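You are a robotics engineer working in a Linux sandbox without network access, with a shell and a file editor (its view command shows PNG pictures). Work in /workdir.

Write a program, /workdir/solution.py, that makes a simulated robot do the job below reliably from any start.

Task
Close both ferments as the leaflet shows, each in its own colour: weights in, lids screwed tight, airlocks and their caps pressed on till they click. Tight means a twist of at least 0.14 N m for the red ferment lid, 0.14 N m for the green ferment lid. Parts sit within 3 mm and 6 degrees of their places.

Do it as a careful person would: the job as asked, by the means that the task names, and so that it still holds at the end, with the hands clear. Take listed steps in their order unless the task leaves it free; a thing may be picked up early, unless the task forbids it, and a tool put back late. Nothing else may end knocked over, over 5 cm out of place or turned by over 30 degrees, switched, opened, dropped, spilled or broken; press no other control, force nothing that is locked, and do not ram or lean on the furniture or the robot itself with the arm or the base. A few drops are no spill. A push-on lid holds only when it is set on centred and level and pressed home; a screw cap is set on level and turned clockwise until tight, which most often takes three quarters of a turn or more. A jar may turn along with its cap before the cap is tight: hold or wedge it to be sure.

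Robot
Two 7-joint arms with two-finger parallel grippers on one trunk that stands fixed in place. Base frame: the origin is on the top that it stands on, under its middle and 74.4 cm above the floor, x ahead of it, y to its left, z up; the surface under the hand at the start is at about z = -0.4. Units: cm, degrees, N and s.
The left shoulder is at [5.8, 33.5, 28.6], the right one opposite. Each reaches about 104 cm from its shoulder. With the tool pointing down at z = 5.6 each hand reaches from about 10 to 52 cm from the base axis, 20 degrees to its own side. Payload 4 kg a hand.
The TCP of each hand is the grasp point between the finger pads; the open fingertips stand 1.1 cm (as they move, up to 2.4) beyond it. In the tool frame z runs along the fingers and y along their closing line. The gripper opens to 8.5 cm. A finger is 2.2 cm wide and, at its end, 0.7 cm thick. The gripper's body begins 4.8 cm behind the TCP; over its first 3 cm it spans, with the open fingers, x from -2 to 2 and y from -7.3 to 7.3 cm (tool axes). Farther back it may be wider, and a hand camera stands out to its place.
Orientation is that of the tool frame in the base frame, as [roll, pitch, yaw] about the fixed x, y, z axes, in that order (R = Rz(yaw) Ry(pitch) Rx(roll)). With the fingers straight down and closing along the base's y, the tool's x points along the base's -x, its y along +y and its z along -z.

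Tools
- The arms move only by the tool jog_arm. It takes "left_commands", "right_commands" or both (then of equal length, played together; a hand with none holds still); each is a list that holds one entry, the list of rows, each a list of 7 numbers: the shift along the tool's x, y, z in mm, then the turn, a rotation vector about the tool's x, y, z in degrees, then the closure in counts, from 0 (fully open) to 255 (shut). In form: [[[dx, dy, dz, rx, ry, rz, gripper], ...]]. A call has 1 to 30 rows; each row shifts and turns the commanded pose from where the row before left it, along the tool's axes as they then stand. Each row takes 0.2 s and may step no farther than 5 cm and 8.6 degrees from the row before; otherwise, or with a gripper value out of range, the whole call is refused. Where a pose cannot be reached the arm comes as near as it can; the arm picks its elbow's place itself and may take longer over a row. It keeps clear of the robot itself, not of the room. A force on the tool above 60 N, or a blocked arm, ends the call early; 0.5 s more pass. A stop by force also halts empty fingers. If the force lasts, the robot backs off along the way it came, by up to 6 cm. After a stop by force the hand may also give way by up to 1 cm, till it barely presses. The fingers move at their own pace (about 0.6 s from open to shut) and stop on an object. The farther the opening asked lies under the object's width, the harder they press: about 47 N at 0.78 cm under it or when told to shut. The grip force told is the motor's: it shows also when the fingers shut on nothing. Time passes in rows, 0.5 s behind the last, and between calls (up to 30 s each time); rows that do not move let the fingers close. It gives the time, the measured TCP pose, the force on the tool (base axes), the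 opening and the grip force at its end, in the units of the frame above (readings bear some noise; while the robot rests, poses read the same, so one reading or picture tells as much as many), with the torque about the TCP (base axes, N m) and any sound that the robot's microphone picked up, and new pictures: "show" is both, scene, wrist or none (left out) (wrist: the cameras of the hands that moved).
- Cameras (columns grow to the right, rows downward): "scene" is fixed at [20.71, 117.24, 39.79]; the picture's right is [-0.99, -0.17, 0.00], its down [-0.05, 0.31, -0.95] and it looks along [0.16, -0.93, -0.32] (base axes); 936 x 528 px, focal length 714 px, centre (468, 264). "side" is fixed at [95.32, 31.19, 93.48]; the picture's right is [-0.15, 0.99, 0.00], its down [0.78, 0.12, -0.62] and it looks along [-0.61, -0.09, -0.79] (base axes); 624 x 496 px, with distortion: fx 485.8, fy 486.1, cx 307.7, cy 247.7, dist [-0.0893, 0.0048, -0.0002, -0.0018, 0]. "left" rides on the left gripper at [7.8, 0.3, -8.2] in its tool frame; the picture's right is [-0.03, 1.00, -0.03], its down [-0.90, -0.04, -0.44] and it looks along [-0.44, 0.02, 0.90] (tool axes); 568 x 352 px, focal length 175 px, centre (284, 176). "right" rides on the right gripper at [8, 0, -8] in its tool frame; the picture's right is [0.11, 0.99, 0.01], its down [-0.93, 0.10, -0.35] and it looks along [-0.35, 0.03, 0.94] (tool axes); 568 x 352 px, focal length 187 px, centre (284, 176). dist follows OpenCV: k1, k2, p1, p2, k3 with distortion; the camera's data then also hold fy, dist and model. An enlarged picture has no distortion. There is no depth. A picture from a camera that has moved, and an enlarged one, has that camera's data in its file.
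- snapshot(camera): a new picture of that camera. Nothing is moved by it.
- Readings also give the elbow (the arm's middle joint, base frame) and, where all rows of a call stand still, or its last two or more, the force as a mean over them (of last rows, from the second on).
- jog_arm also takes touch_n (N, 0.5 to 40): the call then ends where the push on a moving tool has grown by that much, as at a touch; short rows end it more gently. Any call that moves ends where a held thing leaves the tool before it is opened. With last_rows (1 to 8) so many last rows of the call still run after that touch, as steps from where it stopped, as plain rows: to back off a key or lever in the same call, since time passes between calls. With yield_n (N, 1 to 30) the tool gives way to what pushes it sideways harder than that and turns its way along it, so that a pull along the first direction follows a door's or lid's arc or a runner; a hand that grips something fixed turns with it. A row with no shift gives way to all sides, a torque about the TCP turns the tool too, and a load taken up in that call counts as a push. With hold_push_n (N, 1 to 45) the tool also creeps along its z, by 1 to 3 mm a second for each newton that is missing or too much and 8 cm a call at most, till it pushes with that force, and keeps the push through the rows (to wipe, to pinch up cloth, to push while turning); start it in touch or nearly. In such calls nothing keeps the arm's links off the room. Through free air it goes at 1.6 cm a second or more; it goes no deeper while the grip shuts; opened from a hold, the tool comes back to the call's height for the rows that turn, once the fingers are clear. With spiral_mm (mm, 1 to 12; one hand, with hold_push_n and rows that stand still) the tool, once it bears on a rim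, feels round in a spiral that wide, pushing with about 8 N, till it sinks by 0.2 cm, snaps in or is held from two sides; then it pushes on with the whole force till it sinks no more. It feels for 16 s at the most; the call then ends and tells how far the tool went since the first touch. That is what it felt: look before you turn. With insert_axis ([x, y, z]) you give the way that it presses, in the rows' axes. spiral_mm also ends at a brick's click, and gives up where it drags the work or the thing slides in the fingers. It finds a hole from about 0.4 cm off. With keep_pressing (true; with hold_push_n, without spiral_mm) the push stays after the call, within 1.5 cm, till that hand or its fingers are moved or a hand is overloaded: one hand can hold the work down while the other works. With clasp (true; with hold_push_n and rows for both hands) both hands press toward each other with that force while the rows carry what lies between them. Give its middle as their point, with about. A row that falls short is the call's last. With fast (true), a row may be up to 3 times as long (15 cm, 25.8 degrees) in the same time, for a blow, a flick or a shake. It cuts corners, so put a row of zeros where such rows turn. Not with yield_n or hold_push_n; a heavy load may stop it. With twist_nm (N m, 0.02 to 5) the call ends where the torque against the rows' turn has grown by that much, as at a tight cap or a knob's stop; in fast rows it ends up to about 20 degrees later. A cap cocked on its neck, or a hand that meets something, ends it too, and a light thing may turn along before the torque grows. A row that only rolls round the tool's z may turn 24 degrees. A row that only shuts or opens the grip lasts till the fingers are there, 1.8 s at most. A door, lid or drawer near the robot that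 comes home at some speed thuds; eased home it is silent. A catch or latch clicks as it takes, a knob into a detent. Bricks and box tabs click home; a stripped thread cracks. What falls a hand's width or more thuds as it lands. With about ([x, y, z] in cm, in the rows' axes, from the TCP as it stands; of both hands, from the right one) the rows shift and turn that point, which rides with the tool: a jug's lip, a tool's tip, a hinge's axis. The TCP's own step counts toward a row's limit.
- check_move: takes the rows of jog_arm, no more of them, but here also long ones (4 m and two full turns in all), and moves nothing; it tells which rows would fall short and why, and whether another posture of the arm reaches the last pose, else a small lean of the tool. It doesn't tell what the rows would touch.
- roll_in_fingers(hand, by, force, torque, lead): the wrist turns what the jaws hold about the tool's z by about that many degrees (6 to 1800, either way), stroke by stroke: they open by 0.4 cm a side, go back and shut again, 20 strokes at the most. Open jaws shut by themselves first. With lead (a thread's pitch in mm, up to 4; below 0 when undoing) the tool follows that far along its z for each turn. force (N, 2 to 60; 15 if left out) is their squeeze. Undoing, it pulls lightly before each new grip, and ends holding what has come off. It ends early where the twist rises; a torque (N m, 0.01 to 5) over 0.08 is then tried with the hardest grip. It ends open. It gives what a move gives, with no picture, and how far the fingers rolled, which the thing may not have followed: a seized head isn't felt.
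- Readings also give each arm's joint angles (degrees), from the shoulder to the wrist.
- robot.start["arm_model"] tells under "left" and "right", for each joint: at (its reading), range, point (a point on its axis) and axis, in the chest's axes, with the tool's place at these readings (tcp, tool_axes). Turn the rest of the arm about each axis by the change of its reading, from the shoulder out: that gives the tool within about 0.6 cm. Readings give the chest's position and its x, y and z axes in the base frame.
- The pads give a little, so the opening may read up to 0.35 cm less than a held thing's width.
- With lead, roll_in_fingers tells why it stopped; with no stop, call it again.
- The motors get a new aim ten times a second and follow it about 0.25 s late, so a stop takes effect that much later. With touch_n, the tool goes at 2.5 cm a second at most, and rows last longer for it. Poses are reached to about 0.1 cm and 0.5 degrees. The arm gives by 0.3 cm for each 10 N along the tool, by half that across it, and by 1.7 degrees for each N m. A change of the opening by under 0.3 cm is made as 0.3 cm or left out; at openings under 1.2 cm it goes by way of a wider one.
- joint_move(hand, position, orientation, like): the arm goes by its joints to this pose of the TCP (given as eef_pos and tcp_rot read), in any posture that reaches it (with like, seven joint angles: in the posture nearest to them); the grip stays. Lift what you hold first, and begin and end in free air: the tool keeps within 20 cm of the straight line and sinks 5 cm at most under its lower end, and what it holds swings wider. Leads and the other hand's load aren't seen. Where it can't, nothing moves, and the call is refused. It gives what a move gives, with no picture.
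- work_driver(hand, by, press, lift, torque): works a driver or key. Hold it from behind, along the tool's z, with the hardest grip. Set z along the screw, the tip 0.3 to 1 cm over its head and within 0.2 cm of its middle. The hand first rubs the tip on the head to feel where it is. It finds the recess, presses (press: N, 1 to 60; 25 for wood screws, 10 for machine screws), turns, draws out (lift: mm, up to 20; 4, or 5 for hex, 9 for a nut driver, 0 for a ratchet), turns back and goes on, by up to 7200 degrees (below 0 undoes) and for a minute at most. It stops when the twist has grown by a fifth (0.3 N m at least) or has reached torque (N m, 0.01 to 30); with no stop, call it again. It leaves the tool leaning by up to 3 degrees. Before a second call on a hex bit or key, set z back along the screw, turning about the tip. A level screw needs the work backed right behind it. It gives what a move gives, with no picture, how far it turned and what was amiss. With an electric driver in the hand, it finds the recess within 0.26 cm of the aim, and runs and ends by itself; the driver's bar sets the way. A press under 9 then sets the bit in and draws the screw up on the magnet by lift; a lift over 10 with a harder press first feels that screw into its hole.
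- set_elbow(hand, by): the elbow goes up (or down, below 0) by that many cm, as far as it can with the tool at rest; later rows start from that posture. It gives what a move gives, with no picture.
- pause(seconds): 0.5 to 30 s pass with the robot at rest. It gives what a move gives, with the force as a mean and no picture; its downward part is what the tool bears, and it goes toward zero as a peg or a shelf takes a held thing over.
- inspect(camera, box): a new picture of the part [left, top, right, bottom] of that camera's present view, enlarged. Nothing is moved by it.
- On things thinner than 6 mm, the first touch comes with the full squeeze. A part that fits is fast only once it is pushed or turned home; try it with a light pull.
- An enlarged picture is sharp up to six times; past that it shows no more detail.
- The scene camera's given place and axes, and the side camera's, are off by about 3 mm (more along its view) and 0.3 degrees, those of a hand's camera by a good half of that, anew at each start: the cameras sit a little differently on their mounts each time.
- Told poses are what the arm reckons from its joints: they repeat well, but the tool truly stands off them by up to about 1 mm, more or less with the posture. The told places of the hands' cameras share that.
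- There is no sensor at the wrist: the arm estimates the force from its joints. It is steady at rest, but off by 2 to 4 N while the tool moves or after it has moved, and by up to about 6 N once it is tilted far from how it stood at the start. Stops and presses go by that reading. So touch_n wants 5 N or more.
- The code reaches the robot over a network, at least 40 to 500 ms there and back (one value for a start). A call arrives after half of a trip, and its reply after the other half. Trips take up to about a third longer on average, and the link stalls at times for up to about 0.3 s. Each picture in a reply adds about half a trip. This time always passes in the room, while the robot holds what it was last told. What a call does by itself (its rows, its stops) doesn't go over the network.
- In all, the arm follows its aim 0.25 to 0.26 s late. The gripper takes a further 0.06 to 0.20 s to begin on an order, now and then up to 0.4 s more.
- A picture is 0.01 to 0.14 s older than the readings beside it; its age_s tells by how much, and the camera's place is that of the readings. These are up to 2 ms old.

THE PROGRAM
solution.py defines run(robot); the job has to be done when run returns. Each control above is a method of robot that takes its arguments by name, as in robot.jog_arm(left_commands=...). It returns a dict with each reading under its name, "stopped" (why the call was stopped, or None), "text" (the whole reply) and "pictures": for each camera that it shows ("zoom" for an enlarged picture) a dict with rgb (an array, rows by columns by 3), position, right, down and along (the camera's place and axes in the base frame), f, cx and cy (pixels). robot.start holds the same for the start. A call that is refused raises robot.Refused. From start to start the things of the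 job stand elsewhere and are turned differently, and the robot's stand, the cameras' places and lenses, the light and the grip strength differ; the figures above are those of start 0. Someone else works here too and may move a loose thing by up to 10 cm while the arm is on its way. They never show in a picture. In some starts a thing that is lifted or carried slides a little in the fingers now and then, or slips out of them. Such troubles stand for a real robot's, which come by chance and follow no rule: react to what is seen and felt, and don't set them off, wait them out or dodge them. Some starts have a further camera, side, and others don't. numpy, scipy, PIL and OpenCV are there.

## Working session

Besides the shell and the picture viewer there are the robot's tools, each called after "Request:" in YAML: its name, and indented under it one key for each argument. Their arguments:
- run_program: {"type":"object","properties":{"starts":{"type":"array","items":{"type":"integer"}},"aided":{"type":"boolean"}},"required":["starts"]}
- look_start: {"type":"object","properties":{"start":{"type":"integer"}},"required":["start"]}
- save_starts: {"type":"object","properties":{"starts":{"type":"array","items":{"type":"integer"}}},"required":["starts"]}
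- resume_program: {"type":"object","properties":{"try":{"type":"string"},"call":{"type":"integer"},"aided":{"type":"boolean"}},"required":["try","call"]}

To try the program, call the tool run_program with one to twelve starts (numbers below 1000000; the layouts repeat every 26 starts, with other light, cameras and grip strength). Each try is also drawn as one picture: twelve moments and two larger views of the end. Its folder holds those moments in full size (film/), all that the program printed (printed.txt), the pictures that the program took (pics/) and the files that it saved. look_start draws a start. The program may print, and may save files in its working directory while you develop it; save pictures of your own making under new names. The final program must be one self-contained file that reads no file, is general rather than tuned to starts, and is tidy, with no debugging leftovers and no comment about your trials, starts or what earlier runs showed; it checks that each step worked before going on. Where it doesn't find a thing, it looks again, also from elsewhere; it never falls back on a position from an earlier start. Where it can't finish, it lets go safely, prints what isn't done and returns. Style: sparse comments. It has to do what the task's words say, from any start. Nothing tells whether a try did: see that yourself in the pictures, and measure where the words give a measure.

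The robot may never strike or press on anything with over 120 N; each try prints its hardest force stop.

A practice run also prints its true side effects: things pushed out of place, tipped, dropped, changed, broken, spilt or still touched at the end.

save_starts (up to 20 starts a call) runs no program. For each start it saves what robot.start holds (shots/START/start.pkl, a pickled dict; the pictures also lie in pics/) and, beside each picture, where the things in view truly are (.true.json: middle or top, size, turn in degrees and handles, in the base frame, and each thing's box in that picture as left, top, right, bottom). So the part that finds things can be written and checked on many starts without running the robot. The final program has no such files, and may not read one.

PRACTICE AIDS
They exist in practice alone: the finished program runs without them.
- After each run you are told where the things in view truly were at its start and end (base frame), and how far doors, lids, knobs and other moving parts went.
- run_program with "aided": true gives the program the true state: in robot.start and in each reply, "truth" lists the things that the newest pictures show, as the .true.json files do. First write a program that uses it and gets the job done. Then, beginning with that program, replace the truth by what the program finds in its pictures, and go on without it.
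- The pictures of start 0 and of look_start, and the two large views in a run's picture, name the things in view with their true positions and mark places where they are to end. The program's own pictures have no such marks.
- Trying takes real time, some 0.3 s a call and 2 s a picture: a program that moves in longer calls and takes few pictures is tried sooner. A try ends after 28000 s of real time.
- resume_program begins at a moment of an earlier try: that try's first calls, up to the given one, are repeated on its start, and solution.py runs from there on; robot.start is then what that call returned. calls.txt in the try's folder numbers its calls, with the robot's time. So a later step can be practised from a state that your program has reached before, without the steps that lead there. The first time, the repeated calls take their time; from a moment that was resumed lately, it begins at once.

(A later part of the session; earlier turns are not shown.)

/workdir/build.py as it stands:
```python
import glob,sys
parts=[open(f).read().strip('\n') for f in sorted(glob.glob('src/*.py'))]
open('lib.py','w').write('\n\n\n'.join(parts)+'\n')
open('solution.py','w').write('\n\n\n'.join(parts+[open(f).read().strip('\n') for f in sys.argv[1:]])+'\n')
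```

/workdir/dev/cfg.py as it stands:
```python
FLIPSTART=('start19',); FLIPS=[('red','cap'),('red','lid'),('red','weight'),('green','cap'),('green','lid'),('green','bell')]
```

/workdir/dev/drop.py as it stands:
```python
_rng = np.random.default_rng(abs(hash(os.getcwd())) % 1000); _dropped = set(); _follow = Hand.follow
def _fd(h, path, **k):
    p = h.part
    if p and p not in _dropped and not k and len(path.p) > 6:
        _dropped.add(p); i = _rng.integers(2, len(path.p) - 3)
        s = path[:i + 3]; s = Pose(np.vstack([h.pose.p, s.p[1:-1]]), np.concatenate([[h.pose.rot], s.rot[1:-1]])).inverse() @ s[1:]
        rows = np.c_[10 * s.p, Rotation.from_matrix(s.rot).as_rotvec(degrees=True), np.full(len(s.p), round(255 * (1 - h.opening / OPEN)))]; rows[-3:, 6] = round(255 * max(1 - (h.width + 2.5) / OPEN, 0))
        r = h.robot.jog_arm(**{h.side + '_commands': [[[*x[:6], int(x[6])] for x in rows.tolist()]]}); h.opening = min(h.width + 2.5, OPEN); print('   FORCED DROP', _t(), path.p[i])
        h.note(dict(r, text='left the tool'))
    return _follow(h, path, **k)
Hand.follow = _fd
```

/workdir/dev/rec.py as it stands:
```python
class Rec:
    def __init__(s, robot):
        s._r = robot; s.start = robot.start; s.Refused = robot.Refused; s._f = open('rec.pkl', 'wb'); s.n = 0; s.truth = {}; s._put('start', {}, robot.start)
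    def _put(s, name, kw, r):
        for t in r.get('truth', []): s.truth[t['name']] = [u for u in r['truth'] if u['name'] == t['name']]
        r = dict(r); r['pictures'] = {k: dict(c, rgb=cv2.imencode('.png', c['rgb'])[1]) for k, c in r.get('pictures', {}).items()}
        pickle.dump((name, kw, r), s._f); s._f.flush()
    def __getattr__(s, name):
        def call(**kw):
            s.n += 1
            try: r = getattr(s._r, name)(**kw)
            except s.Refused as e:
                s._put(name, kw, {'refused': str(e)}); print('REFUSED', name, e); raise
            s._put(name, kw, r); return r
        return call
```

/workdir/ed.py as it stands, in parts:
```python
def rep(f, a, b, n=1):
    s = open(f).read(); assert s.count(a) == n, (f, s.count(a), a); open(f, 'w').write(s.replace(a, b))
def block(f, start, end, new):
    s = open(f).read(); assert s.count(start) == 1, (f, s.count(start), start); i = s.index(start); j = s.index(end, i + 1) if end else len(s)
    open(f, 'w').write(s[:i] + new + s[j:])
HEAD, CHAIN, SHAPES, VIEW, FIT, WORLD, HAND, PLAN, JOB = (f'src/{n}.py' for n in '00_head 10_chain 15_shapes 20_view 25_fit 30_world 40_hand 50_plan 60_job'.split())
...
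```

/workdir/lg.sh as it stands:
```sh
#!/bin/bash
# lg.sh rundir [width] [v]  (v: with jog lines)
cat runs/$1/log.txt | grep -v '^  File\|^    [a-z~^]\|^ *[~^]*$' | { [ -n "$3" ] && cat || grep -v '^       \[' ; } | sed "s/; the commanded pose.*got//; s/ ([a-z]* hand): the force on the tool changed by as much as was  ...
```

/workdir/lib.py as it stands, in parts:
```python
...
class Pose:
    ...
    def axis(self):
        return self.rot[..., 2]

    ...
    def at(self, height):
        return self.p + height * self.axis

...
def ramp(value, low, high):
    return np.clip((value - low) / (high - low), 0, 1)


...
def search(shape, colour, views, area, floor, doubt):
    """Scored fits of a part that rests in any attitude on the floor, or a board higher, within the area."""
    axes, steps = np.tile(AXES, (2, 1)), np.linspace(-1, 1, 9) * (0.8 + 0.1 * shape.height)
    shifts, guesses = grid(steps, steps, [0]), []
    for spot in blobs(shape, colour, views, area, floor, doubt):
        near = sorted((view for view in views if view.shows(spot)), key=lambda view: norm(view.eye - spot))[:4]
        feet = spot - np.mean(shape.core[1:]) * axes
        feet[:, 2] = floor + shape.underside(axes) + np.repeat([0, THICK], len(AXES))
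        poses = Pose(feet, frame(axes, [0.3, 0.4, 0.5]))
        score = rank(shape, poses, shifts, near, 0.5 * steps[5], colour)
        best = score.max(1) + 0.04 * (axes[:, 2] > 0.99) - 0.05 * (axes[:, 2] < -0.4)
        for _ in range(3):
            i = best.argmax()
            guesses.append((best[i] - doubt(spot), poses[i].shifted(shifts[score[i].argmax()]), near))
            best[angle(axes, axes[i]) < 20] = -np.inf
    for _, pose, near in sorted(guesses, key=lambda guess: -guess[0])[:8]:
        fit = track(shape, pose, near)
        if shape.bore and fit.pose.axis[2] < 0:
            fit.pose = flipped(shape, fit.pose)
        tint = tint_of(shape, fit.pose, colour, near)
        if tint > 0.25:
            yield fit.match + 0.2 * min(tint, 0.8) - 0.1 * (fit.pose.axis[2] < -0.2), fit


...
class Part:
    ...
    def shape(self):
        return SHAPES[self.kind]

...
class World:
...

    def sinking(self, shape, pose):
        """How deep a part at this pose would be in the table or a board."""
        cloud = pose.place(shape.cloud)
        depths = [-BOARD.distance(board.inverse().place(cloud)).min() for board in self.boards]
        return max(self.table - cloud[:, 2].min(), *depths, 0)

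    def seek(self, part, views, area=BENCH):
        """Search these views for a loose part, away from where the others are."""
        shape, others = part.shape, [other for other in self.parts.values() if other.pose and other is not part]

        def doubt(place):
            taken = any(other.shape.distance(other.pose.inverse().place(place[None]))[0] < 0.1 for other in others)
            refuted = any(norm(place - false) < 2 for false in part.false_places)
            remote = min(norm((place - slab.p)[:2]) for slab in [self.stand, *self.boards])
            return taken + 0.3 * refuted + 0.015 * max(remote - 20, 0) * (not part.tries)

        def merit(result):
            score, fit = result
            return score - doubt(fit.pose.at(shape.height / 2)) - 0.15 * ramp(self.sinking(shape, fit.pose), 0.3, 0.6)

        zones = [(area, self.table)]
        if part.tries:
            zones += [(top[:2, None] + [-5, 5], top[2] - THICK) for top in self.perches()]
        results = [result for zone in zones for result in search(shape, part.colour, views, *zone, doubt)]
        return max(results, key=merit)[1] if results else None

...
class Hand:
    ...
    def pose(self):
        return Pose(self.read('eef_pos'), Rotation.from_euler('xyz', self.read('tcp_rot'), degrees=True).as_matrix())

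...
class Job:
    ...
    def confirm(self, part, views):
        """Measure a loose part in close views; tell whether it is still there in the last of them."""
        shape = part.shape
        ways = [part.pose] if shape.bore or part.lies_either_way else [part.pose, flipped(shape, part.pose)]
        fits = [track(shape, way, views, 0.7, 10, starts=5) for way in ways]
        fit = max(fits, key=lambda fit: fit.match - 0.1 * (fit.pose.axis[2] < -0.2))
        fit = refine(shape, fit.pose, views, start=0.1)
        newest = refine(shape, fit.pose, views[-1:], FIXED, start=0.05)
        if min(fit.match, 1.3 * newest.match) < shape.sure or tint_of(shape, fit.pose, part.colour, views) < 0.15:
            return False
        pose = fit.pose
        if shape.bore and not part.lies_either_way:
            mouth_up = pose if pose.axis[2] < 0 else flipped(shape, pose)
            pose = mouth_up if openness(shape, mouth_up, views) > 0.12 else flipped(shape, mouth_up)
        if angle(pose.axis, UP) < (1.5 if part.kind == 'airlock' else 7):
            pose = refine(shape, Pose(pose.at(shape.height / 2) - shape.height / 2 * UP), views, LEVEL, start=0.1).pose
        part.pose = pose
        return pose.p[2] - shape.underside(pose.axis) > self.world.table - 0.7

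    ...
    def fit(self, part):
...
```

```bash
cd /workdir && cat ed.py | head -30; cat dev/debug.py; cat sm.sh; cat > tmp/e.py <<'E'
from ed import *
block(WORLD,'    def sinking(','    def seek(','')
rep(WORLD,'''            return score - doubt(fit.pose.at(shape.height / 2)) - 0.15 * ramp(self.sinking(shape, fit.pose), 0.3, 0.6)
''','''            overturned = fit.pose.axis[2] < -0.2
            return score - doubt(fit.pose.at(shape.height / 2)) - overturned * (0.1 if part.tries else 0.22)
''')
rep(FIT,"yield fit.match + 0.2 * min(tint, 0.8) - 0.1 * (fit.pose.axis[2] < -0.2), fit","yield fit.match + 0.2 * min(tint, 0.8), fit")
rep(JOB,"views) > 0.12 else","views) > 0.22 else")
E
./e
```

```text
def rep(f, a, b, n=1):
    s = open(f).read(); assert s.count(a) == n, (f, s.count(a), a); open(f, 'w').write(s.replace(a, b))
def block(f, start, end, new):
    s = open(f).read(); assert s.count(start) == 1, (f, s.count(start), start); i = s.index(start); j = s.index(end, i + 1) if end else len(s)
    open(f, 'w').write(s[:i] + new + s[j:])
HEAD, CHAIN, SHAPES, VIEW, FIT, WORLD, HAND, PLAN, JOB = (f'src/{n}.py' for n in '00_head 10_chain 15_shapes 20_view 25_fit 30_world 40_hand 50_plan 60_job'.split())
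DBG = 'dev/debug.py'
import os, traceback
cv2.setNumThreads(1)
_J = {'fits': []}
def _name(p): return {'jar': {'red': 'chilli jar', 'green': 'gherkin jar'}[p.ferment], 'weight': 'pickle weight', 'bell': 'airlock bell', 'lid': p.ferment + ' ferment lid', 'airlock': p.ferment + ' airlock', 'cap': p.ferment + ' airlock cap'}[p.kind]
def _true(p, pose=None):
    pose = pose or p.pose; ts = _J['robot'].truth.get(_name(p))
    return min(ts, key=lambda t: norm(pose.at(p.shape.height / 2) - t['centre'])) if ts and pose else None
def _err(p, pose=None):
    pose = pose or p.pose; t = _true(p, pose)
    if pose is None: return 'NONE'
    m = pose.at(p.shape.height / 2)
    with np.printoptions(precision=2, suppress=True):
        return f'at {m} tilt {angle(pose.axis, UP):.1f}' + (f" err {m - t['centre']} true tilt {t['tilt']}" if t else '')
_refine = refine
def refine(shape, pose, views, *a, **k):
    f = _refine(shape, pose, views, *a, **k); _J.setdefault('fits', []).append((shape, f, views)); del _J['fits'][:-6]; return f
def _crop(v, shape, pose, size=300):
    P, px, n, l = v.trace(shape, pose); lo, hi = px.min(0), px.max(0); c = (lo + hi) / 2; h = (hi - lo).max() * .62; k = size / 2 / h
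    im = cv2.warpAffine(np.clip(v.rgb, 0, 255).astype(np.uint8)[..., ::-1].copy(), np.c_[np.eye(2) * k, size / 2 - k * c], (size, size), flags=cv2.INTER_CUBIC)
    for q in px[(l > 0) & v.shows(P)]: cv2.circle(im, tuple(int(round(x * 16)) for x in (q - c) * k + size / 2), 16, (255, 0, 0), -1, cv2.LINE_AA, 4)
    return im
def _draw(tag, pose=None):
    shape, f, views = _J['fits'][-1]; views = _J.pop('views', views); os.makedirs('dbg', exist_ok=True); n = _J['robot'].n
    h = _J.get('hand'); name = [k for k, s in SHAPES.items() if s is shape]
    with open('fits.pkl', 'ab') as o: pickle.dump(dict(tag=tag, n=n, shape=name and name[0], pose=_plain(pose or f.pose), prior=_plain(_J.pop('prior', None)), tool=h and _plain(h.pose), match=f.match, part=str(_J.get('part')), truth=dict(_J['robot'].truth),
        views=[dict(rgb=cv2.imencode('.png', np.uint8(np.clip(v.rgb, 0, 255)))[1], clear=cv2.imencode('.png', v.clear)[1], position=v.eye, right=v.axes[0], down=v.axes[1], along=v.axes[2], f=v.f, cx=v.centre[0] + .5, cy=v.centre[1] + .5) for v in views]), o)
    for i, v in enumerate(views):
        im = _crop(v, shape, pose or f.pose)
        for c, w in (((0, 0, 0), 3), ((255, 255, 255), 1)): cv2.putText(im, f'{n} {tag}', (2, 14), 0, .5, c, w)
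        cv2.imwrite(f'dbg/{n:04d}_{tag}_{i}.png', im)
def _ms(n): return 'm ' + ' '.join(f'{f.match:.2f}' for _, f, _ in _J['fits'][-n:])
def _hook(cls, name, after=None, before=None):
    f = getattr(cls, name)
    def g(self, *a, **k):
        if before: before(self, *a, **k)
        try: r = f(self, *a, **k)
        except Setback as e:
            if after and name in ('jog', 'check_carrier', 'check_load'): after(self, 'EXC', *a, **k)
            raise
        if after: after(self, r, *a, **k)
        return r
    setattr(cls, name, g)
def _t(): return f"[{_J['robot'].n} {_J['job'].readings['clock']:.0f}s]"
def _jog(h, r, steps, **k):
    ex = [x for x in h.readings['text'].split('\n') if not x.startswith(('left_', 'right_', 'chest', 'clock')) and 'joints allow' not in x and x.strip()]
    if k or r or ex or not np.any(steps): print('      ', _t(), h.side[0], len(steps), {a: b for a, b in k.items() if a != 'insert_axis'} or '', h.pose.p, 'F', h.read('contact_force'), 'Mz', float(h.read('moment')[2]), 'w', h.width, float(h.read('gripper_force')), 'j7', int(h.read('joint angles')[6]), ex or '', *(['short', float(_J['job'].shortfall(h))] if h.part and k else []))
_hook(Hand, 'jog', _jog)
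_hook(Hand, 'swing_to', before=lambda h, g, q: h.pose.near(g, .1, 1) or print('   SWING', _t(), h.pose.p, g.p, q, h.read('joint angles')))
_hook(Hand, 'calibrate', lambda h, r: print('calib', h.side, h.correction.p, _ms(1)))
def _sv(j, r):
    print(_t(), 'survey table', j.world.table, 'stand', j.world.stand.p, len(j.world.boards))
    for p in j.world.parts.values():
        t = _true(p)
        if not t or norm(p.middle - t['centre']) > .5 or abs(angle(p.pose.axis, UP) - t['tilt']) > 6: print('  ', p, _err(p))
_hook(Job, 'survey', _sv)
def _cf(j, r, p, views): print('   confirm', _t(), r, _J.pop('tr', ''), _ms(3), _err(p), _J.pop('open', '')); _J['views'] = views; _draw('loc-' + p.kind, p.pose if r else None)
_hook(Job, 'confirm', _cf, lambda *a: _J.update(fits=[], tr=[]))
_hook(Job, 'tell_ends', lambda j, r, h, p: print('   ends', _t(), _err(p), _J.pop('tr', '')), lambda *a: _J.update(tr=[]))
_track = track
def track(*a, **k):
    f = _track(*a, **k); _J['tr'] = (_J.get('tr', []) + [round(float(f.match), 2)])[-2:]; return f
_hook(Job, 'hunt', lambda j, r, p: print('   HUNT', _t(), p, _err(p)))
def _sk(w, f, p, views, area=None):
    if area is None: return
    print('   seek', f and (_err(p, f.pose), round(float(f.match), 2)), [(t['centre'], t['tilt']) for t in _J['robot'].truth.get(_name(p), [])])
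    _J['fits'].append((p.shape, f or Fit(p.pose, 0), views)); _J.update(part=p, prior=p.pose); _draw('seek-' + p.kind)
_hook(World, 'seek', _sk)
def _cl(j, r, h): d = _J['held'].inverse() @ h.held; print('   load', _t(), r or '', _ms(3), 'moved', h.held.p - _J['held'].p, angle(d.axis, UP), _err(h.part, h.load)); _draw('held-' + h.part.kind, h.load)
_hook(Job, 'check_load', _cl, lambda j, h: _J.update(held=h.held, hand=h, prior=h.load))
def _cc(j, r, h, p, hover): c = j.world.carrier(p); print('   carrier', _t(), r or '', _ms(2), 'moved', j.world.seat(p).p - _J['seat'].p, _err(c) if c else ''); _draw('for-' + p.kind)
_hook(Job, 'check_carrier', _cc, lambda j, h, p, hv: _J.update(seat=j.world.seat(p)))
def _ap(j, k, p): print('   pick', _t(), k.hand.side, 'cost', k.cost, 'lean', angle(k.grasp.held.axis, -UP), 'tooltilt', angle(k.tool.axis, -UP), 'open', k.opening, 'STAGE' if k.rest else '', k.hand.read('joint angles').round())
_hook(Job, 'approach', _ap)
_hook(Job, 'take', lambda j, k, p: print('   taken', _ms(1)))
def _ft(j, r, p):
    c = j.world.carrier(p); t = _true(p); u = _true(c) if c else None
    if t and (u or not c):
        base = np.array(u['centre']) - c.shape.height / 2 * UP if c else j.world.ring(p.ferment).p
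        print('   DONE', _t(), 'true foot on carrier', np.array(t['centre']) - p.shape.height / 2 * UP - base, 'tilt', t['tilt'], 'yaw', t['yaw'], u and u['yaw'])
_hook(Job, 'fit', _ft, lambda j, p: (print(_t(), f'{time.time() - _J["t0"]:.0f}r', '==', p), _save(j), _J.update(part=p)))
def _save(j):
    import gzip
    with gzip.open(f"state_{_J['robot'].n}.pkl", 'wb', 1) as f: pickle.dump(_plain({'world': j.world, 'hands': j.hands, 'readings': {k: v for k, v in j.readings.items() if k != 'pictures'}}), f)
def _plain(o):
    if isinstance(o, (list, tuple)): return type(o)(map(_plain, o))
    if isinstance(o, dict): return {k: _plain(v) for k, v in o.items()}
    if isinstance(o, np.ndarray) and o.size > 1e6: return np.float16(np.minimum(o, 7))
    if type(o).__name__ in globals() and hasattr(o, '__dict__'): return {'__cls': type(o).__name__, **{k: _plain(v) for k, v in vars(o).items() if k not in ('robot', 'readings', 'other')}}
    return o
def _rich(o):
    if isinstance(o, (list, tuple)): return type(o)(map(_rich, o))
    if isinstance(o, np.ndarray) and o.dtype == np.float16: return np.float32(o)
    if isinstance(o, dict):
        d = {k: _rich(v) for k, v in o.items()}
        if '__cls' not in d: return d
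        r = object.__new__(globals()[d.pop('__cls')]); vars(r).update(d); return r
    return o
def _restore(robot, fn):
    import gzip
    d = _rich(pickle.load(gzip.open(fn))); first = pickle.load(open(os.path.dirname(fn) + '/first.pkl', 'rb'))
    now, robot.start = robot.start, first; j = Job(robot); j.readings.update(d['readings']); j.readings.update(now); j.world = d['world']
    for h, g in zip(j.hands, d['hands']): vars(h).update(vars(g))
    j.lost = False; j.surveys = 1; robot.n = int(fn.split('_')[-1][:-4]); return j
_open = openness
def openness(s, p, vs):
    r = _open(s, p, vs); _J['open'] = f'open {r:.2f} ' + _ms(2)
    if abs(p.axis[2]) < .5: print('   end', _J.pop('open')); _draw('end', p)
    return r
def _cs(j, r, h, p): print('   seated', _t(), r, _ms(1), p.pose.p - j.world.seat(p).p); _draw('in-' + p.kind)
_hook(Job, 'is_seated', _cs)
def _tg(j, r, h, p): print('   tight', _t(), np.array(r), 'turned', (_J['rel'] - _rel(j, p) - 200) % 360 + 200 if _true(p) else '')
def _rel(j, p): return _true(p) and _true(p)['yaw'] - _true(j.world.carrier(p))['yaw']
_hook(Job, 'tighten', _tg, lambda j, h, p: _true(p) and print('   wound', (_J['rel'] - _rel(j, p) - 200) % 360 + 200))
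_hook(Job, 'screw_on', None, lambda j, h, t: _J.update(rel=_rel(j, h.part)))
def run(robot):
    _J['t0'] = time.time(); _J['robot'] = robot if hasattr(type(robot), 'replay') else Rec(robot); _J['job'] = _restore(_J['robot'], RESUME) if 'RESUME' in globals() else Job(_J['robot']); pickle.dump(_J['robot'].start, open('first.pkl', 'wb'))
    try: _J['job'].run()
    except (Exception, SystemExit): print('CRASH', traceback.format_exc().replace('\n', '\n>'))
    print(_t(), 'END', time.time() - _J['t0'])
#!/bin/bash
# short view of runs
for d in runs/$1; do echo "#### $d"; ./lg.sh ${d#runs/} ${2:-190} | grep -v '^calib\|^ taken\|^ confirm.*True\|^ load \[[0-9 s]*\] m\|^ carrier \[[0-9 s]*\] m\|^ seated.*True\|^ DONE\|^ pick\|r ==\|^ wound\|^ end open'; grep -h 'out of reach\|heard: [^s]\|blocked\|above 60' $d/log.txt | cut -c8-300 | head -5; done
unused: [] long: [] lines 1798
```

```bash
cd /workdir && python3 build.py dev/logx.py dev/rec.py dev/debug.py dev/cfg.py dev/drop.py dev/flip.py
```

```text
(no output)
```

Request:
run_program:
  starts: [19,8,3]
  aided: true

```text
start 19: the program ran to its end; ended at 2207 s after 1187 calls; force stops 0; side effects: none; picture: runs/019_start19/film.png
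truly, at the start (base frame, cm): ferment stand middle [30.3, -11.1, 1.6], turned -85.0 degrees; chilli jar middle [44.5, 20.0, 4.4], turned -88.0 degrees; pickle weight middle [22.5, 13.7, 2.6], turned -180.0 degrees; airlock bell middle [20.9, 32.0, 3.1], turned 22.0 degrees; gherkin jar middle [41.1, -51.3, 6.9], turned -90.0 degrees; pickle weight middle [32.0, -52.5, 2.6], turned -84.0 degrees; airlock bell middle [37.3, -32.6, 3.1], turned 73.0 degrees; red ferment lid middle [28.9, 18.5, 2.2], turned 91.0 degrees; red airlock middle [32.4, 38.6, 2.8], turned 41.0 degrees; red airlock cap middle [20.6, 36.7, 1.8], turned 6.0 degrees; green ferment lid middle [31.1, -43.5, 2.2], turned -84.0 degrees; green airlock middle [40.3, -42.6, 5.4], turned -84.0 degrees; green airlock cap middle [27.3, -33.5, 1.8], turned -154.0 degrees; enamel tray middle [51.8, -12.5, 1.2], turned -88.0 degrees; butter muslin middle [53.8, -9.2, 3.2], its own corners [[40.6, -7.1, 3.9], [49.8, -16.9, 0.4], [55.0, -20.6, 2.0], [53.6, -8.5, 6.5]], 28% lying open; ferment leaflet middle [58.2, 25.7, 13.2], turned -86.0 degrees
truly, at the end (base frame, cm): ferment stand middle [30.3, -11.1, 1.6], turned -85.0 degrees; chilli jar middle [44.5, 20.0, 4.4], turned -88.0 degrees; pickle weight middle [24.2, 18.7, 3.3], turned -172.0 degrees; airlock bell middle [20.7, 32.1, 3.1], turned 22.0 degrees; gherkin jar middle [41.1, -51.3, 6.9], turned -90.0 degrees; pickle weight middle [32.0, -52.5, 2.6], turned -84.0 degrees; airlock bell middle [15.4, -11.9, 1.9], turned -8.0 degrees; red ferment lid middle [29.1, 20.2, 2.2], turned -180.0 degrees; red airlock middle [32.5, 39.1, 2.8], turned 40.0 degrees; red airlock cap middle [17.0, 3.1, 0.6], turned 92.0 degrees; green ferment lid middle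 [30.8, -41.4, 2.2], turned 25.0 degrees; green airlock middle [40.3, -42.6, 5.4], turned -84.0 degrees; green airlock cap middle [37.0, 7.4, 0.6], turned 105.0 degrees; enamel tray middle [51.8, -12.5, 1.2], turned -88.0 degrees; chilli board middle [27.4, 26.8, 1.2], turned -84.0 degrees; butter muslin middle [53.8, -9.2, 3.2], its own corners [[40.6, -7.1, 3.9], [49.8, -16.9, 0.4], [55.0, -20.6, 2.0], [53.6, -8.5, 6.5]], 28% lying open

start 8: the program ran to its end; ended at 1576 s after 964 calls; force stops 0; side effects: muslin tray was pushed out of place; fj jar green was dropped, not set down; fj weight green was dropped, not set down; fj jar red was dropped, not set down; picture: runs/019_start8/film.png
truly, at the start (base frame, cm): ferment stand middle [22.6, 0.7, 0.8], turned -55.0 degrees; chilli jar middle [17.6, 39.2, 6.1], turned -94.0 degrees; pickle weight middle [21.0, 19.8, 1.4], turned -2.0 degrees; airlock bell middle [20.2, 48.4, 0.2], turned 176.0 degrees; gherkin jar middle [35.7, -43.6, 6.1], turned -90.0 degrees; pickle weight middle [26.5, -44.9, 1.8], turned -84.0 degrees; airlock bell middle [38.5, -37.7, 2.3], turned -82.0 degrees; red ferment lid middle [17.0, 28.6, 1.4], turned 119.0 degrees; red airlock middle [31.9, 26.7, 1.9], turned 130.0 degrees; red airlock cap middle [32.9, 32.8, 0.6], turned 14.0 degrees; green ferment lid middle [25.6, -35.9, 1.4], turned -84.0 degrees; green airlock middle [34.8, -35.0, 4.6], turned -84.0 degrees; green airlock cap middle [21.5, -25.9, 1.0], turned 67.0 degrees; ferment leaflet middle [50.7, 31.1, 12.4], turned -81.0 degrees; butter muslin middle [50.9, -3.1, 2.3], its own corners [[37.7, -2.7, 2.9], [48.0, -11.2, -0.4], [53.5, -14.3, 1.2], [50.6, -2.5, 5.7]], 29% lying open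; enamel tray middle [49.5, -6.6, 0.4], turned -81.0 degrees
truly, at the end (base frame, cm): ferment stand middle [22.6, 0.8, 0.8], turned -57.0 degrees; chilli jar middle [19.7, 5.8, 6.4], turned -56.0 degrees; pickle weight middle [19.6, 5.7, 9.9], turned -37.0 degrees; airlock bell middle [20.2, 48.4, 0.2], turned 176.0 degrees; gherkin jar middle [25.9, -3.7, 6.4], turned -157.0 degrees; pickle weight middle [33.4, -37.1, 2.3], turned -113.0 degrees; airlock bell middle [38.5, -37.7, 2.3], turned -82.0 degrees; red ferment lid middle [19.7, 5.8, 11.9], turned 51.0 degrees; red airlock middle [11.6, 29.3, 0.8], turned -11.0 degrees; red airlock cap middle [32.9, 32.8, 0.6], turned 14.0 degrees; green ferment lid middle [25.6, -35.9, 1.4], turned -84.0 degrees; green airlock middle [35.3, -34.8, 4.6], turned -81.0 degrees; green airlock cap middle [21.5, -25.9, 1.0], turned 67.0 degrees; address label middle [32.1, -88.1, 6.7], turned -84.0 degrees; fruit leather box middle [19.0, -83.4, 0.9], turned -80.0 degrees; little jam jar middle [8.7, -85.5, 2.6], turned -76.0 degrees

start 3: the program ran to its end; ended at 2044 s after 1056 calls; force stops 0; side effects: none; picture: runs/019_start3/film.png
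truly, at the start (base frame, cm): ferment stand middle [21.4, -13.2, 0.9], turned -130.0 degrees; chilli jar middle [46.2, 16.7, 4.8], turned -104.0 degrees; pickle weight middle [21.2, 20.7, 1.5], turned 63.0 degrees; airlock bell middle [29.1, 20.0, 2.4], turned -171.0 degrees; gherkin jar middle [26.2, -51.0, 6.2], turned -104.0 degrees; pickle weight middle [17.1, -50.0, 1.9], turned -98.0 degrees; airlock bell middle [31.1, -43.5, 2.4], turned 105.0 degrees; red ferment lid middle [41.9, 35.3, 1.5], turned 6.0 degrees; red airlock middle [33.9, 34.9, 2.1], turned -26.0 degrees; red airlock cap middle [24.3, 29.2, 1.1], turned 45.0 degrees; green ferment lid middle [18.3, -41.1, 1.5], turned -98.0 degrees; green airlock middle [37.1, -32.5, 0.9], turned -133.0 degrees; green airlock cap middle [18.2, -33.2, 1.1], turned -144.0 degrees; blue t-shirt middle [48.8, -42.6, 1.7], its own corners (two of the hem, then the upper outer ends) [[54.3, -33.8, -0.6], [50.8, -37.6, 1.0], [46.2, -30.1, 1.0], [56.3, -51.2, -0.6]], the middle of its top edge [43.9, -35.0, -0.6], 23% lying open; butter muslin middle [52.8, -15.0, 2.4], its own corners [[40.2, -10.8, 3.2], [47.7, -22.0, -0.3], [52.2, -26.5, 1.2], [52.7, -14.4, 5.8]], 28% lying open; ferment leaflet middle [61.7, 26.0, 12.5], turned -107.0 degrees
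truly, at the end (base frame, cm): ferment stand middle [21.5, -13.1, 0.9], turned -130.0 degrees; chilli jar middle [25.2, -8.9, 6.5], turned 16.0 degrees; pickle weight middle [25.2, -9.0, 10.0], turned 77.0 degrees; airlock bell middle [25.1, -9.0, 16.9], turned -13.0 degrees; gherkin jar middle [18.2, -17.5, 6.5], turned 62.0 degrees; pickle weight middle [34.8, 9.0, 0.7], turned -83.0 degrees; airlock bell middle [36.4, -37.6, 0.3], turned -139.0 degrees; red ferment lid middle [25.2, -8.9, 12.0], turned -168.0 degrees; red airlock middle [25.2, -8.9, 16.0], turned -121.0 degrees; red airlock cap middle [25.2, -8.9, 20.1], turned 28.0 degrees; green ferment lid middle [18.3, -41.1, 1.5], turned -98.0 degrees; green airlock middle [37.8, -32.7, 0.9], turned 52.0 degrees; green airlock cap middle [18.2, -33.2, 1.1], turned -144.0 degrees; address label middle [12.0, -93.1, 6.8], turned -98.0 degrees; label feeder middle [14.6, -93.4, 3.0], turned -98.0 degrees; fruit leather box middle [2.4, -87.2, 1.0], turned -110.0 degrees
```

```bash
cd /workdir; ./sm.sh '019_start8' 230; ./sm.sh '019_start3' 230
```

```text
#### runs/019_start8
[83 85s] survey table -0.78 stand [22.56 0.56 -0.78] 2
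 FORCED DROP [101 145s] [26.08 4. 18.81]
 carrier [101 150s] EXC m 0.53 0.53 moved [0. 0. 0.] 
Setback: the red jar slipped out.
 seek ('at [34.51 -1.76 1.98] tilt 82.8 err [ 0.31 0.14 -0.82] true tilt 83', 0.51) [([34.2, -1.9, 2.8], 83)]
 HUNT [113 171s] red jar at [34.51 -1.76 1.98] tilt 82.8 err [ 0.31 0.14 -0.82] true tilt 83
 ends [122 205s] at [34.51 -1.76 1.98] tilt 82.8 err [ 0.31 0.14 -0.82] true tilt 83 [0.41, 0.38]
Setback: the red jar does not go in.
 seek ('at [ 17.23 -10.63 4.82] tilt 0.2 err [-0.07 -0.03 -0.08] true tilt 0', 0.62) [([17.3, -10.6, 4.9], 0)]
 HUNT [190 312s] red jar at [ 17.23 -10.63 4.82] tilt 0.2 err [-0.07 -0.03 -0.08] true tilt 0
 FORCED DROP [238 380s] [ 35.88 -29.08 26.26]
 carrier [238 384s] EXC m 0.63 0.64 moved [0. 0. 0.] 
Setback: the green jar slipped out.
 seek ('at [ 25.94 -34.85 4.33] tilt 20.5 err [ 2.04 -13.25 1.53] true tilt 101', 0.47) [([23.9, -21.6, 2.8], 101)]
 HUNT [246 395s] green jar at [ 25.94 -34.85 4.33] tilt 20.5 err [ 2.04 -13.25 1.53] true tilt 101
 confirm [252 406s] False [0.13, 0.15] m 0.15 0.13 0.14 at [ 25.94 -34.85 4.33] tilt 20.5 err [ 2.04 -13.25 1.53] true tilt 101 
Setback: the green jar is not where it was.
 seek ('at [ 23.81 -21.48 2.72] tilt 100.8 err [-0.09 0.12 -0.08] true tilt 101', 0.59) [([23.9, -21.6, 2.8], 101)]
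 HUNT [266 434s] green jar at [ 23.81 -21.48 2.72] tilt 100.8 err [-0.09 0.12 -0.08] true tilt 101
 ends [273 450s] at [ 23.81 -21.48 2.72] tilt 100.8 err [-0.09 0.12 -0.08] true tilt 101 [0.49, 0.3]
 FORCED DROP [324 534s] [25.23 16.64 8.57]
Setback: the red weight slipped out.
 seek ('at [23.98 17.17 0.21] tilt 1.0 err [-0.02 -0.13 -0.39] true tilt 0', 0.74) [([24.0, 17.3, 0.6], 0), ([26.5, -44.9, 1.8], 0)]
 HUNT [334 551s] red weight at [23.98 17.17 0.21] tilt 1.0 err [-0.02 -0.13 -0.39] true tilt 0
 FORCED DROP [385 636s] [ 30.76 -36.68 19.19]
Setback: the green weight slipped out.
 seek ('at [ 33.58 -37.02 1.89] tilt 128.0 err [ 0.18 0.08 -0.41] true tilt 109', 0.51) [([19.9, 5.5, 9.9], 0), ([33.4, -37.1, 2.3], 109)]
[468 733s] survey table -0.80 stand [22.5 0.66 -0.8 ] 2
 green weight NONE
Setback: the green weight is not in sight.
[543 843s] survey table -0.78 stand [22.48 0.72 -0.78] 2
 green weight at [55.09 66.54 2.11] tilt 69.4 err [35.19 61.04 -7.79] true tilt 0
 HUNT [543 843s] green weight at [55.09 66.54 2.11] tilt 69.4 err [35.19 61.04 -7.79] true tilt 0
 confirm [551 890s] False [0.13, 0.13] m 0.13 0.12 0.07 at [55.09 66.54 2.11] tilt 69.4 err [35.19 61.04 -7.79] true tilt 0 
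Setback: the green weight is not where it was.
 seek ('at [44.09 48.23 3.32] tilt 76.8 err [24.19 42.73 -6.58] true tilt 0', 0.43) [([19.9, 5.5, 9.9], 0), ([33.4, -37.1, 2.3], 109)]
[634 982s] survey table -0.78 stand [22.5 0.71 -0.78] 2
 green weight NONE
 green bell at [ 38.69 -37.55 2.29] tilt 7.5 err [ 0.19 0.15 -0.01] true tilt 0
Setback: the green weight is not in sight.
[708 1092s] survey table -0.84 stand [22.51 0.65 -0.84] 2
 green weight NONE
Setback: the green weight is not in sight.
[782 1204s] survey table -0.75 stand [22.48 0.74 -0.75] 2
 green weight NONE
 green bell at [ 38.57 -37.47 2.32] tilt 7.3 err [0.07 0.23 0.02] true tilt 0
 red cap at [32.78 32.6 0.7 ] tilt 7.6 err [-0.12 -0.2 0.1 ] true tilt 28
Setback: the green weight is not in sight.
 FORCED DROP [824 1307s] [27.73 15.25 13.61]
 carrier [824 1308s] EXC m 0.87 0.87 moved [0. 0. 0.] at [19.79 5.66 6.4 ] tilt 0.0 err [-0.11 0.06 -0. ] true tilt 0
Setback: the red lid slipped out.
 seek ('at [28.1 15.3 0.19] tilt 1.0 err [-0.1 0. -0.01] true tilt 0', 0.88) [([28.2, 15.3, 0.2], 0)]
 HUNT [833 1320s] red lid at [28.1 15.3 0.19] tilt 1.0 err [-0.1 0. -0.01] true tilt 0
 tight [897 1420s] [0.33 0.02] turned 450.00
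 FORCED DROP [917 1460s] [28.8 25.49 23.44]
 carrier [917 1463s] EXC m 0.64 0.68 moved [0. 0. 0.] at [19.88 5.57 11.88] tilt 0.0 err [ 0.18 -0.23 -0.02] true tilt 0
Setback: the red airlock slipped out.
 seek ('at [11.42 29.24 0.67] tilt 89.3 err [-0.18 -0.06 -0.13] true tilt 90', 0.66) [([11.6, 29.3, 0.8], 90)]
 HUNT [926 1475s] red airlock at [11.42 29.24 0.67] tilt 89.3 err [-0.18 -0.06 -0.13] true tilt 90
Setback: no way to take the red airlock.
 seek ('at [11.55 29.14 0.78] tilt 88.5 err [-0.05 -0.16 -0.02] true tilt 90', 0.59) [([11.6, 29.3, 0.8], 90)]
 HUNT [935 1496s] red airlock at [11.55 29.14 0.78] tilt 88.5 err [-0.05 -0.16 -0.02] true tilt 90
Setback: no way to take the red airlock.
 seek ('at [11.56 29.14 0.75] tilt 88.8 err [-0.04 -0.16 -0.05] true tilt 90', 0.59) [([11.6, 29.3, 0.8], 90)]
 HUNT [944 1519s] red airlock at [11.56 29.14 0.75] tilt 88.8 err [-0.04 -0.16 -0.05] true tilt 90
Setback: no way to take the red airlock.
 seek ('at [11.56 29.13 0.76] tilt 88.4 err [-0.04 -0.17 -0.04] true tilt 90', 0.58) [([11.6, 29.3, 0.8], 90)]
 HUNT [953 1542s] red airlock at [11.56 29.13 0.76] tilt 88.4 err [-0.04 -0.17 -0.04] true tilt 90
Setback: no way to take the red airlock.
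 seek ('at [11.56 29.16 0.77] tilt 88.5 err [-0.04 -0.14 -0.03] true tilt 90', 0.59) [([11.6, 29.3, 0.8], 90)]
 HUNT [962 1565s] red airlock at [11.56 29.16 0.77] tilt 88.5 err [-0.04 -0.14 -0.03] true tilt 90
Setback: no way to take the red airlock.
Not done: green weight, green ferment's lid, red ferment's airlock, green ferment's airlock, red ferment's bell, green ferment's bell, red ferment's cap, green ferment's cap.
[964 1576s] END 2144.62
#### runs/019_start3
[86 112s] survey table -0.68 stand [ 21.37 -13.11 -0.68] 2
 FORCED DROP [103 171s] [35.18 10.74 10.29]
 carrier [103 174s] EXC m 0.51 0.49 moved [0. 0. 0.] 
Setback: the red jar slipped out.
 seek ('at [29.52 -1.45 2.09] tilt 89.5 err [ 0.02 0.05 -0.11] true tilt 90', 0.54) [([29.5, -1.5, 2.2], 90)]
 HUNT [113 190s] red jar at [29.52 -1.45 2.09] tilt 89.5 err [ 0.02 0.05 -0.11] true tilt 90
 ends [117 199s] at [29.52 -1.45 2.09] tilt 89.5 err [ 0.02 0.05 -0.11] true tilt 90 [0.55, 0.39]
 FORCED DROP [163 279s] [ 31.25 -33.96 26.31]
 carrier [163 282s] EXC m 0.62 0.60 moved [0. 0. 0.] 
Setback: the green jar slipped out.
 seek ('at [ 39.14 -41.28 1.92] tilt 85.9 err [ 0.04 -0.18 -0.98] true tilt 83', 0.55) [([39.1, -41.1, 2.9], 83)]
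 HUNT [170 292s] green jar at [ 39.14 -41.28 1.92] tilt 85.9 err [ 0.04 -0.18 -0.98] true tilt 83
 ends [174 308s] at [ 39.14 -41.28 1.92] tilt 85.9 err [ 0.04 -0.18 -0.98] true tilt 83 [0.37, 0.37]
 FORCED DROP [235 446s] [28.69 9.77 12.43]
Setback: the red weight slipped out.
 seek ('at [27.51 9.99 0.27] tilt 2.7 err [ 0.01 -0.11 -0.43] true tilt 0', 0.71) [([27.5, 10.1, 0.7], 0), ([17.1, -50.0, 1.9], 0)]
 HUNT [244 464s] red weight at [27.51 9.99 0.27] tilt 2.7 err [ 0.01 -0.11 -0.43] true tilt 0
Setback: the green weight has moved.
 seek ('at [ 26.75 -50.97 1.46] tilt 1.4 err [ 0.15 -0.07 -0.44] true tilt 0', 0.82) [([25.4, -9.0, 10.0], 0), ([26.6, -50.9, 1.9], 0)]
 HUNT [302 571s] green weight at [ 26.75 -50.97 1.46] tilt 1.4 err [ 0.15 -0.07 -0.44] true tilt 0
 FORCED DROP [316 597s] [ 30.83 -44.6 13.31]
Setback: the green weight slipped out.
 seek ('at [ 30.33 -46.26 1.17] tilt 148.9 err [ 0.13 -0.16 -0.63] true tilt 133', 0.66) [([25.4, -9.0, 10.0], 0), ([30.2, -46.1, 1.8], 133)]
 HUNT [325 612s] green weight at [ 30.33 -46.26 1.17] tilt 148.9 err [ 0.13 -0.16 -0.63] true tilt 133
 confirm [361 704s] False [0.19, 0.45] m 0.21 0.52 0.45 at [34.71 7.28 0.83] tilt 0.0 err [-0.09 -1.72 0.13] true tilt 0 
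Setback: the green weight is not where it was.
 seek ('at [48.31 9.43 2.11] tilt 81.8 err [13.51 0.43 1.41] true tilt 0', 0.44) [([25.4, -9.0, 10.0], 0), ([34.8, 9.0, 0.7], 0)]
[443 810s] survey table -0.74 stand [ 21.46 -12.97 -0.74] 2
 green weight NONE
Setback: the green weight is not in sight.
[518 941s] survey table -0.69 stand [ 21.43 -12.96 -0.69] 2
 green weight NONE
Setback: the green weight is not in sight.
[592 1070s] survey table -0.77 stand [ 21.46 -12.98 -0.77] 2
 green weight NONE
Setback: the green weight is not in sight.
 FORCED DROP [607 1125s] [41.12 20.52 11.08]
 carrier [607 1127s] EXC m 0.87 0.86 moved [0. 0. 0.] at [25.37 -8.96 6.38] tilt 0.0 err [ 0.07 -0.06 -0.12] true tilt 0
Setback: the red lid slipped out.
 seek ('at [45.3 23.33 0.2 ] tilt 1.1 err [ 0.1 -0.07 -0.1 ] true tilt 0', 0.86) [([45.2, 23.4, 0.3], 0)]
 HUNT [617 1143s] red lid at [45.3 23.33 0.2 ] tilt 1.1 err [ 0.1 -0.07 -0.1 ] true tilt 0
 tight [685 1273s] [0.34 0.13] turned 449.00
 FORCED DROP [701 1304s] [43.1 25.47 20.21]
 carrier [701 1308s] EXC m 0.84 0.81 moved [0. 0. 0.] at [25.39 -8.73 11.87] tilt 0.0 err [ 0.19 0.17 -0.13] true tilt 0
Setback: the red airlock slipped out.
 seek ('at [43.77 15.4 0.6 ] tilt 89.1 err [ 0.07 -0.1 -0.3 ] true tilt 90', 0.63) [([43.7, 15.5, 0.9], 90)]
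 HUNT [711 1327s] red airlock at [43.77 15.4 0.6 ] tilt 89.1 err [ 0.07 -0.1 -0.3 ] true tilt 90
 FORCED DROP [769 1438s] [33.23 11.93 17.41]
 carrier [769 1440s] EXC m 0.89 0.80 moved [0. 0. 0.] at [25.2 -8.92 15.96] tilt 0.0 err [ 0. -0.02 -0.04] true tilt 0
Setback: the red bell slipped out.
 seek ('at [34.51 15.52 1.43] tilt 86.9 err [ 0.11 0.02 -0.07] true tilt 88', 0.86) [([34.4, 15.5, 1.5], 88), ([36.4, -37.6, 0.3], 89)]
 HUNT [778 1454s] red bell at [34.51 15.52 1.43] tilt 86.9 err [ 0.11 0.02 -0.07] true tilt 88
 ends [787 1480s] at [34.51 15.52 1.43] tilt 86.9 err [ 0.11 0.02 -0.07] true tilt 88 [0.76, 0.63]
 FORCED DROP [837 1568s] [34.84 -4.5 26.31]
 carrier [837 1572s] EXC m 0.79 0.76 moved [0. 0. 0.] at [25.18 -8.95 15.98] tilt 0.1 err [-0.02 -0.05 -0.02] true tilt 0
Setback: the red cap slipped out.
 seek ('at [36.78 -5.73 -0.5 ] tilt 1.6 err [ 12.58 -34.93 -6.6 ] true tilt 0', 0.75) [([24.2, 29.2, 6.1], 0)]
 HUNT [845 1586s] red cap at [36.78 -5.73 -0.5 ] tilt 1.6 err [ 12.58 -34.93 -6.6 ] true tilt 0
Setback: the fingers met something beside the red cap.
 seek ('at [36.72 -5.8 -0.55] tilt 4.4 err [ 12.52 -35. -6.65] true tilt 0', 0.74) [([24.2, 29.2, 6.1], 0)]
 HUNT [871 1637s] red cap at [36.72 -5.8 -0.55] tilt 4.4 err [ 12.52 -35. -6.65] true tilt 0
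 ends [909 1737s] at [34.1 19.47 2.34] tilt 90.0 err [-0.1 -2.43 1.24] true tilt 180 [0.39, 0.16]
 confirm [913 1746s] False [0.32] m 0.25 0.33 0.10 at [34.1 19.47 2.34] tilt 90.0 err [-0.1 -2.43 1.24] true tilt 180 
Setback: the red cap is not where it was.
 seek ('at [34.31 21.98 0.57] tilt 6.7 err [ 0.11 0.08 -0.53] true tilt 180', 0.69) [([34.2, 21.9, 1.1], 180)]
 HUNT [922 1759s] red cap at [34.31 21.98 0.57] tilt 6.7 err [ 0.11 0.08 -0.53] true tilt 180
 SWING [944 1816s] [36.18 21.32 33.25] [34.11 17.6 8.35] [ 40.03 51.23 0. 121.44 53.49 -55.6 -6.8 ] [ 46.4 62.4 -38.6 7. 6.3 118.1 -81.8]
REFUSED joint_move it found no way there; nothing moved
 ends [960 1864s] at [34.1 19.47 2.34] tilt 90.0 err [-1.2 -2.53 1.24] true tilt 180 [0.15, 0.14]
 confirm [964 1873s] False [0.31] m 0.22 0.32 0.12 at [34.1 19.47 2.34] tilt 90.0 err [-1.2 -2.53 1.24] true tilt 180 
Setback: the red cap is not where it was.
 seek ('at [35.37 22.15 0.58] tilt 3.1 err [ 0.07 0.15 -0.52] true tilt 180', 0.65) [([35.3, 22.0, 1.1], 180)]
 HUNT [973 1886s] red cap at [35.37 22.15 0.58] tilt 3.1 err [ 0.07 0.15 -0.52] true tilt 180
 ends [1000 1943s] at [36.08 19.19 2.34] tilt 90.0 err [-0.42 -0.31 -0.06] true tilt 97 [0.71, 0.56]
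Not done: green weight, green ferment's lid, green ferment's airlock, green ferment's bell, green ferment's cap.
[1056 2044s] END 2714.65
[944 1816s] r 16  [36.18 21.32 33.25] F [1.2 1.2 1.6] Mz -0.11 w 3.85 33.30 j7 -81 ['right hand out of reach, approached as far as the arm can: row 8 (row 8: joint 6 at its end (1 is at the shoulder); short by 2.3 cm and 4.0 degrees)']
```

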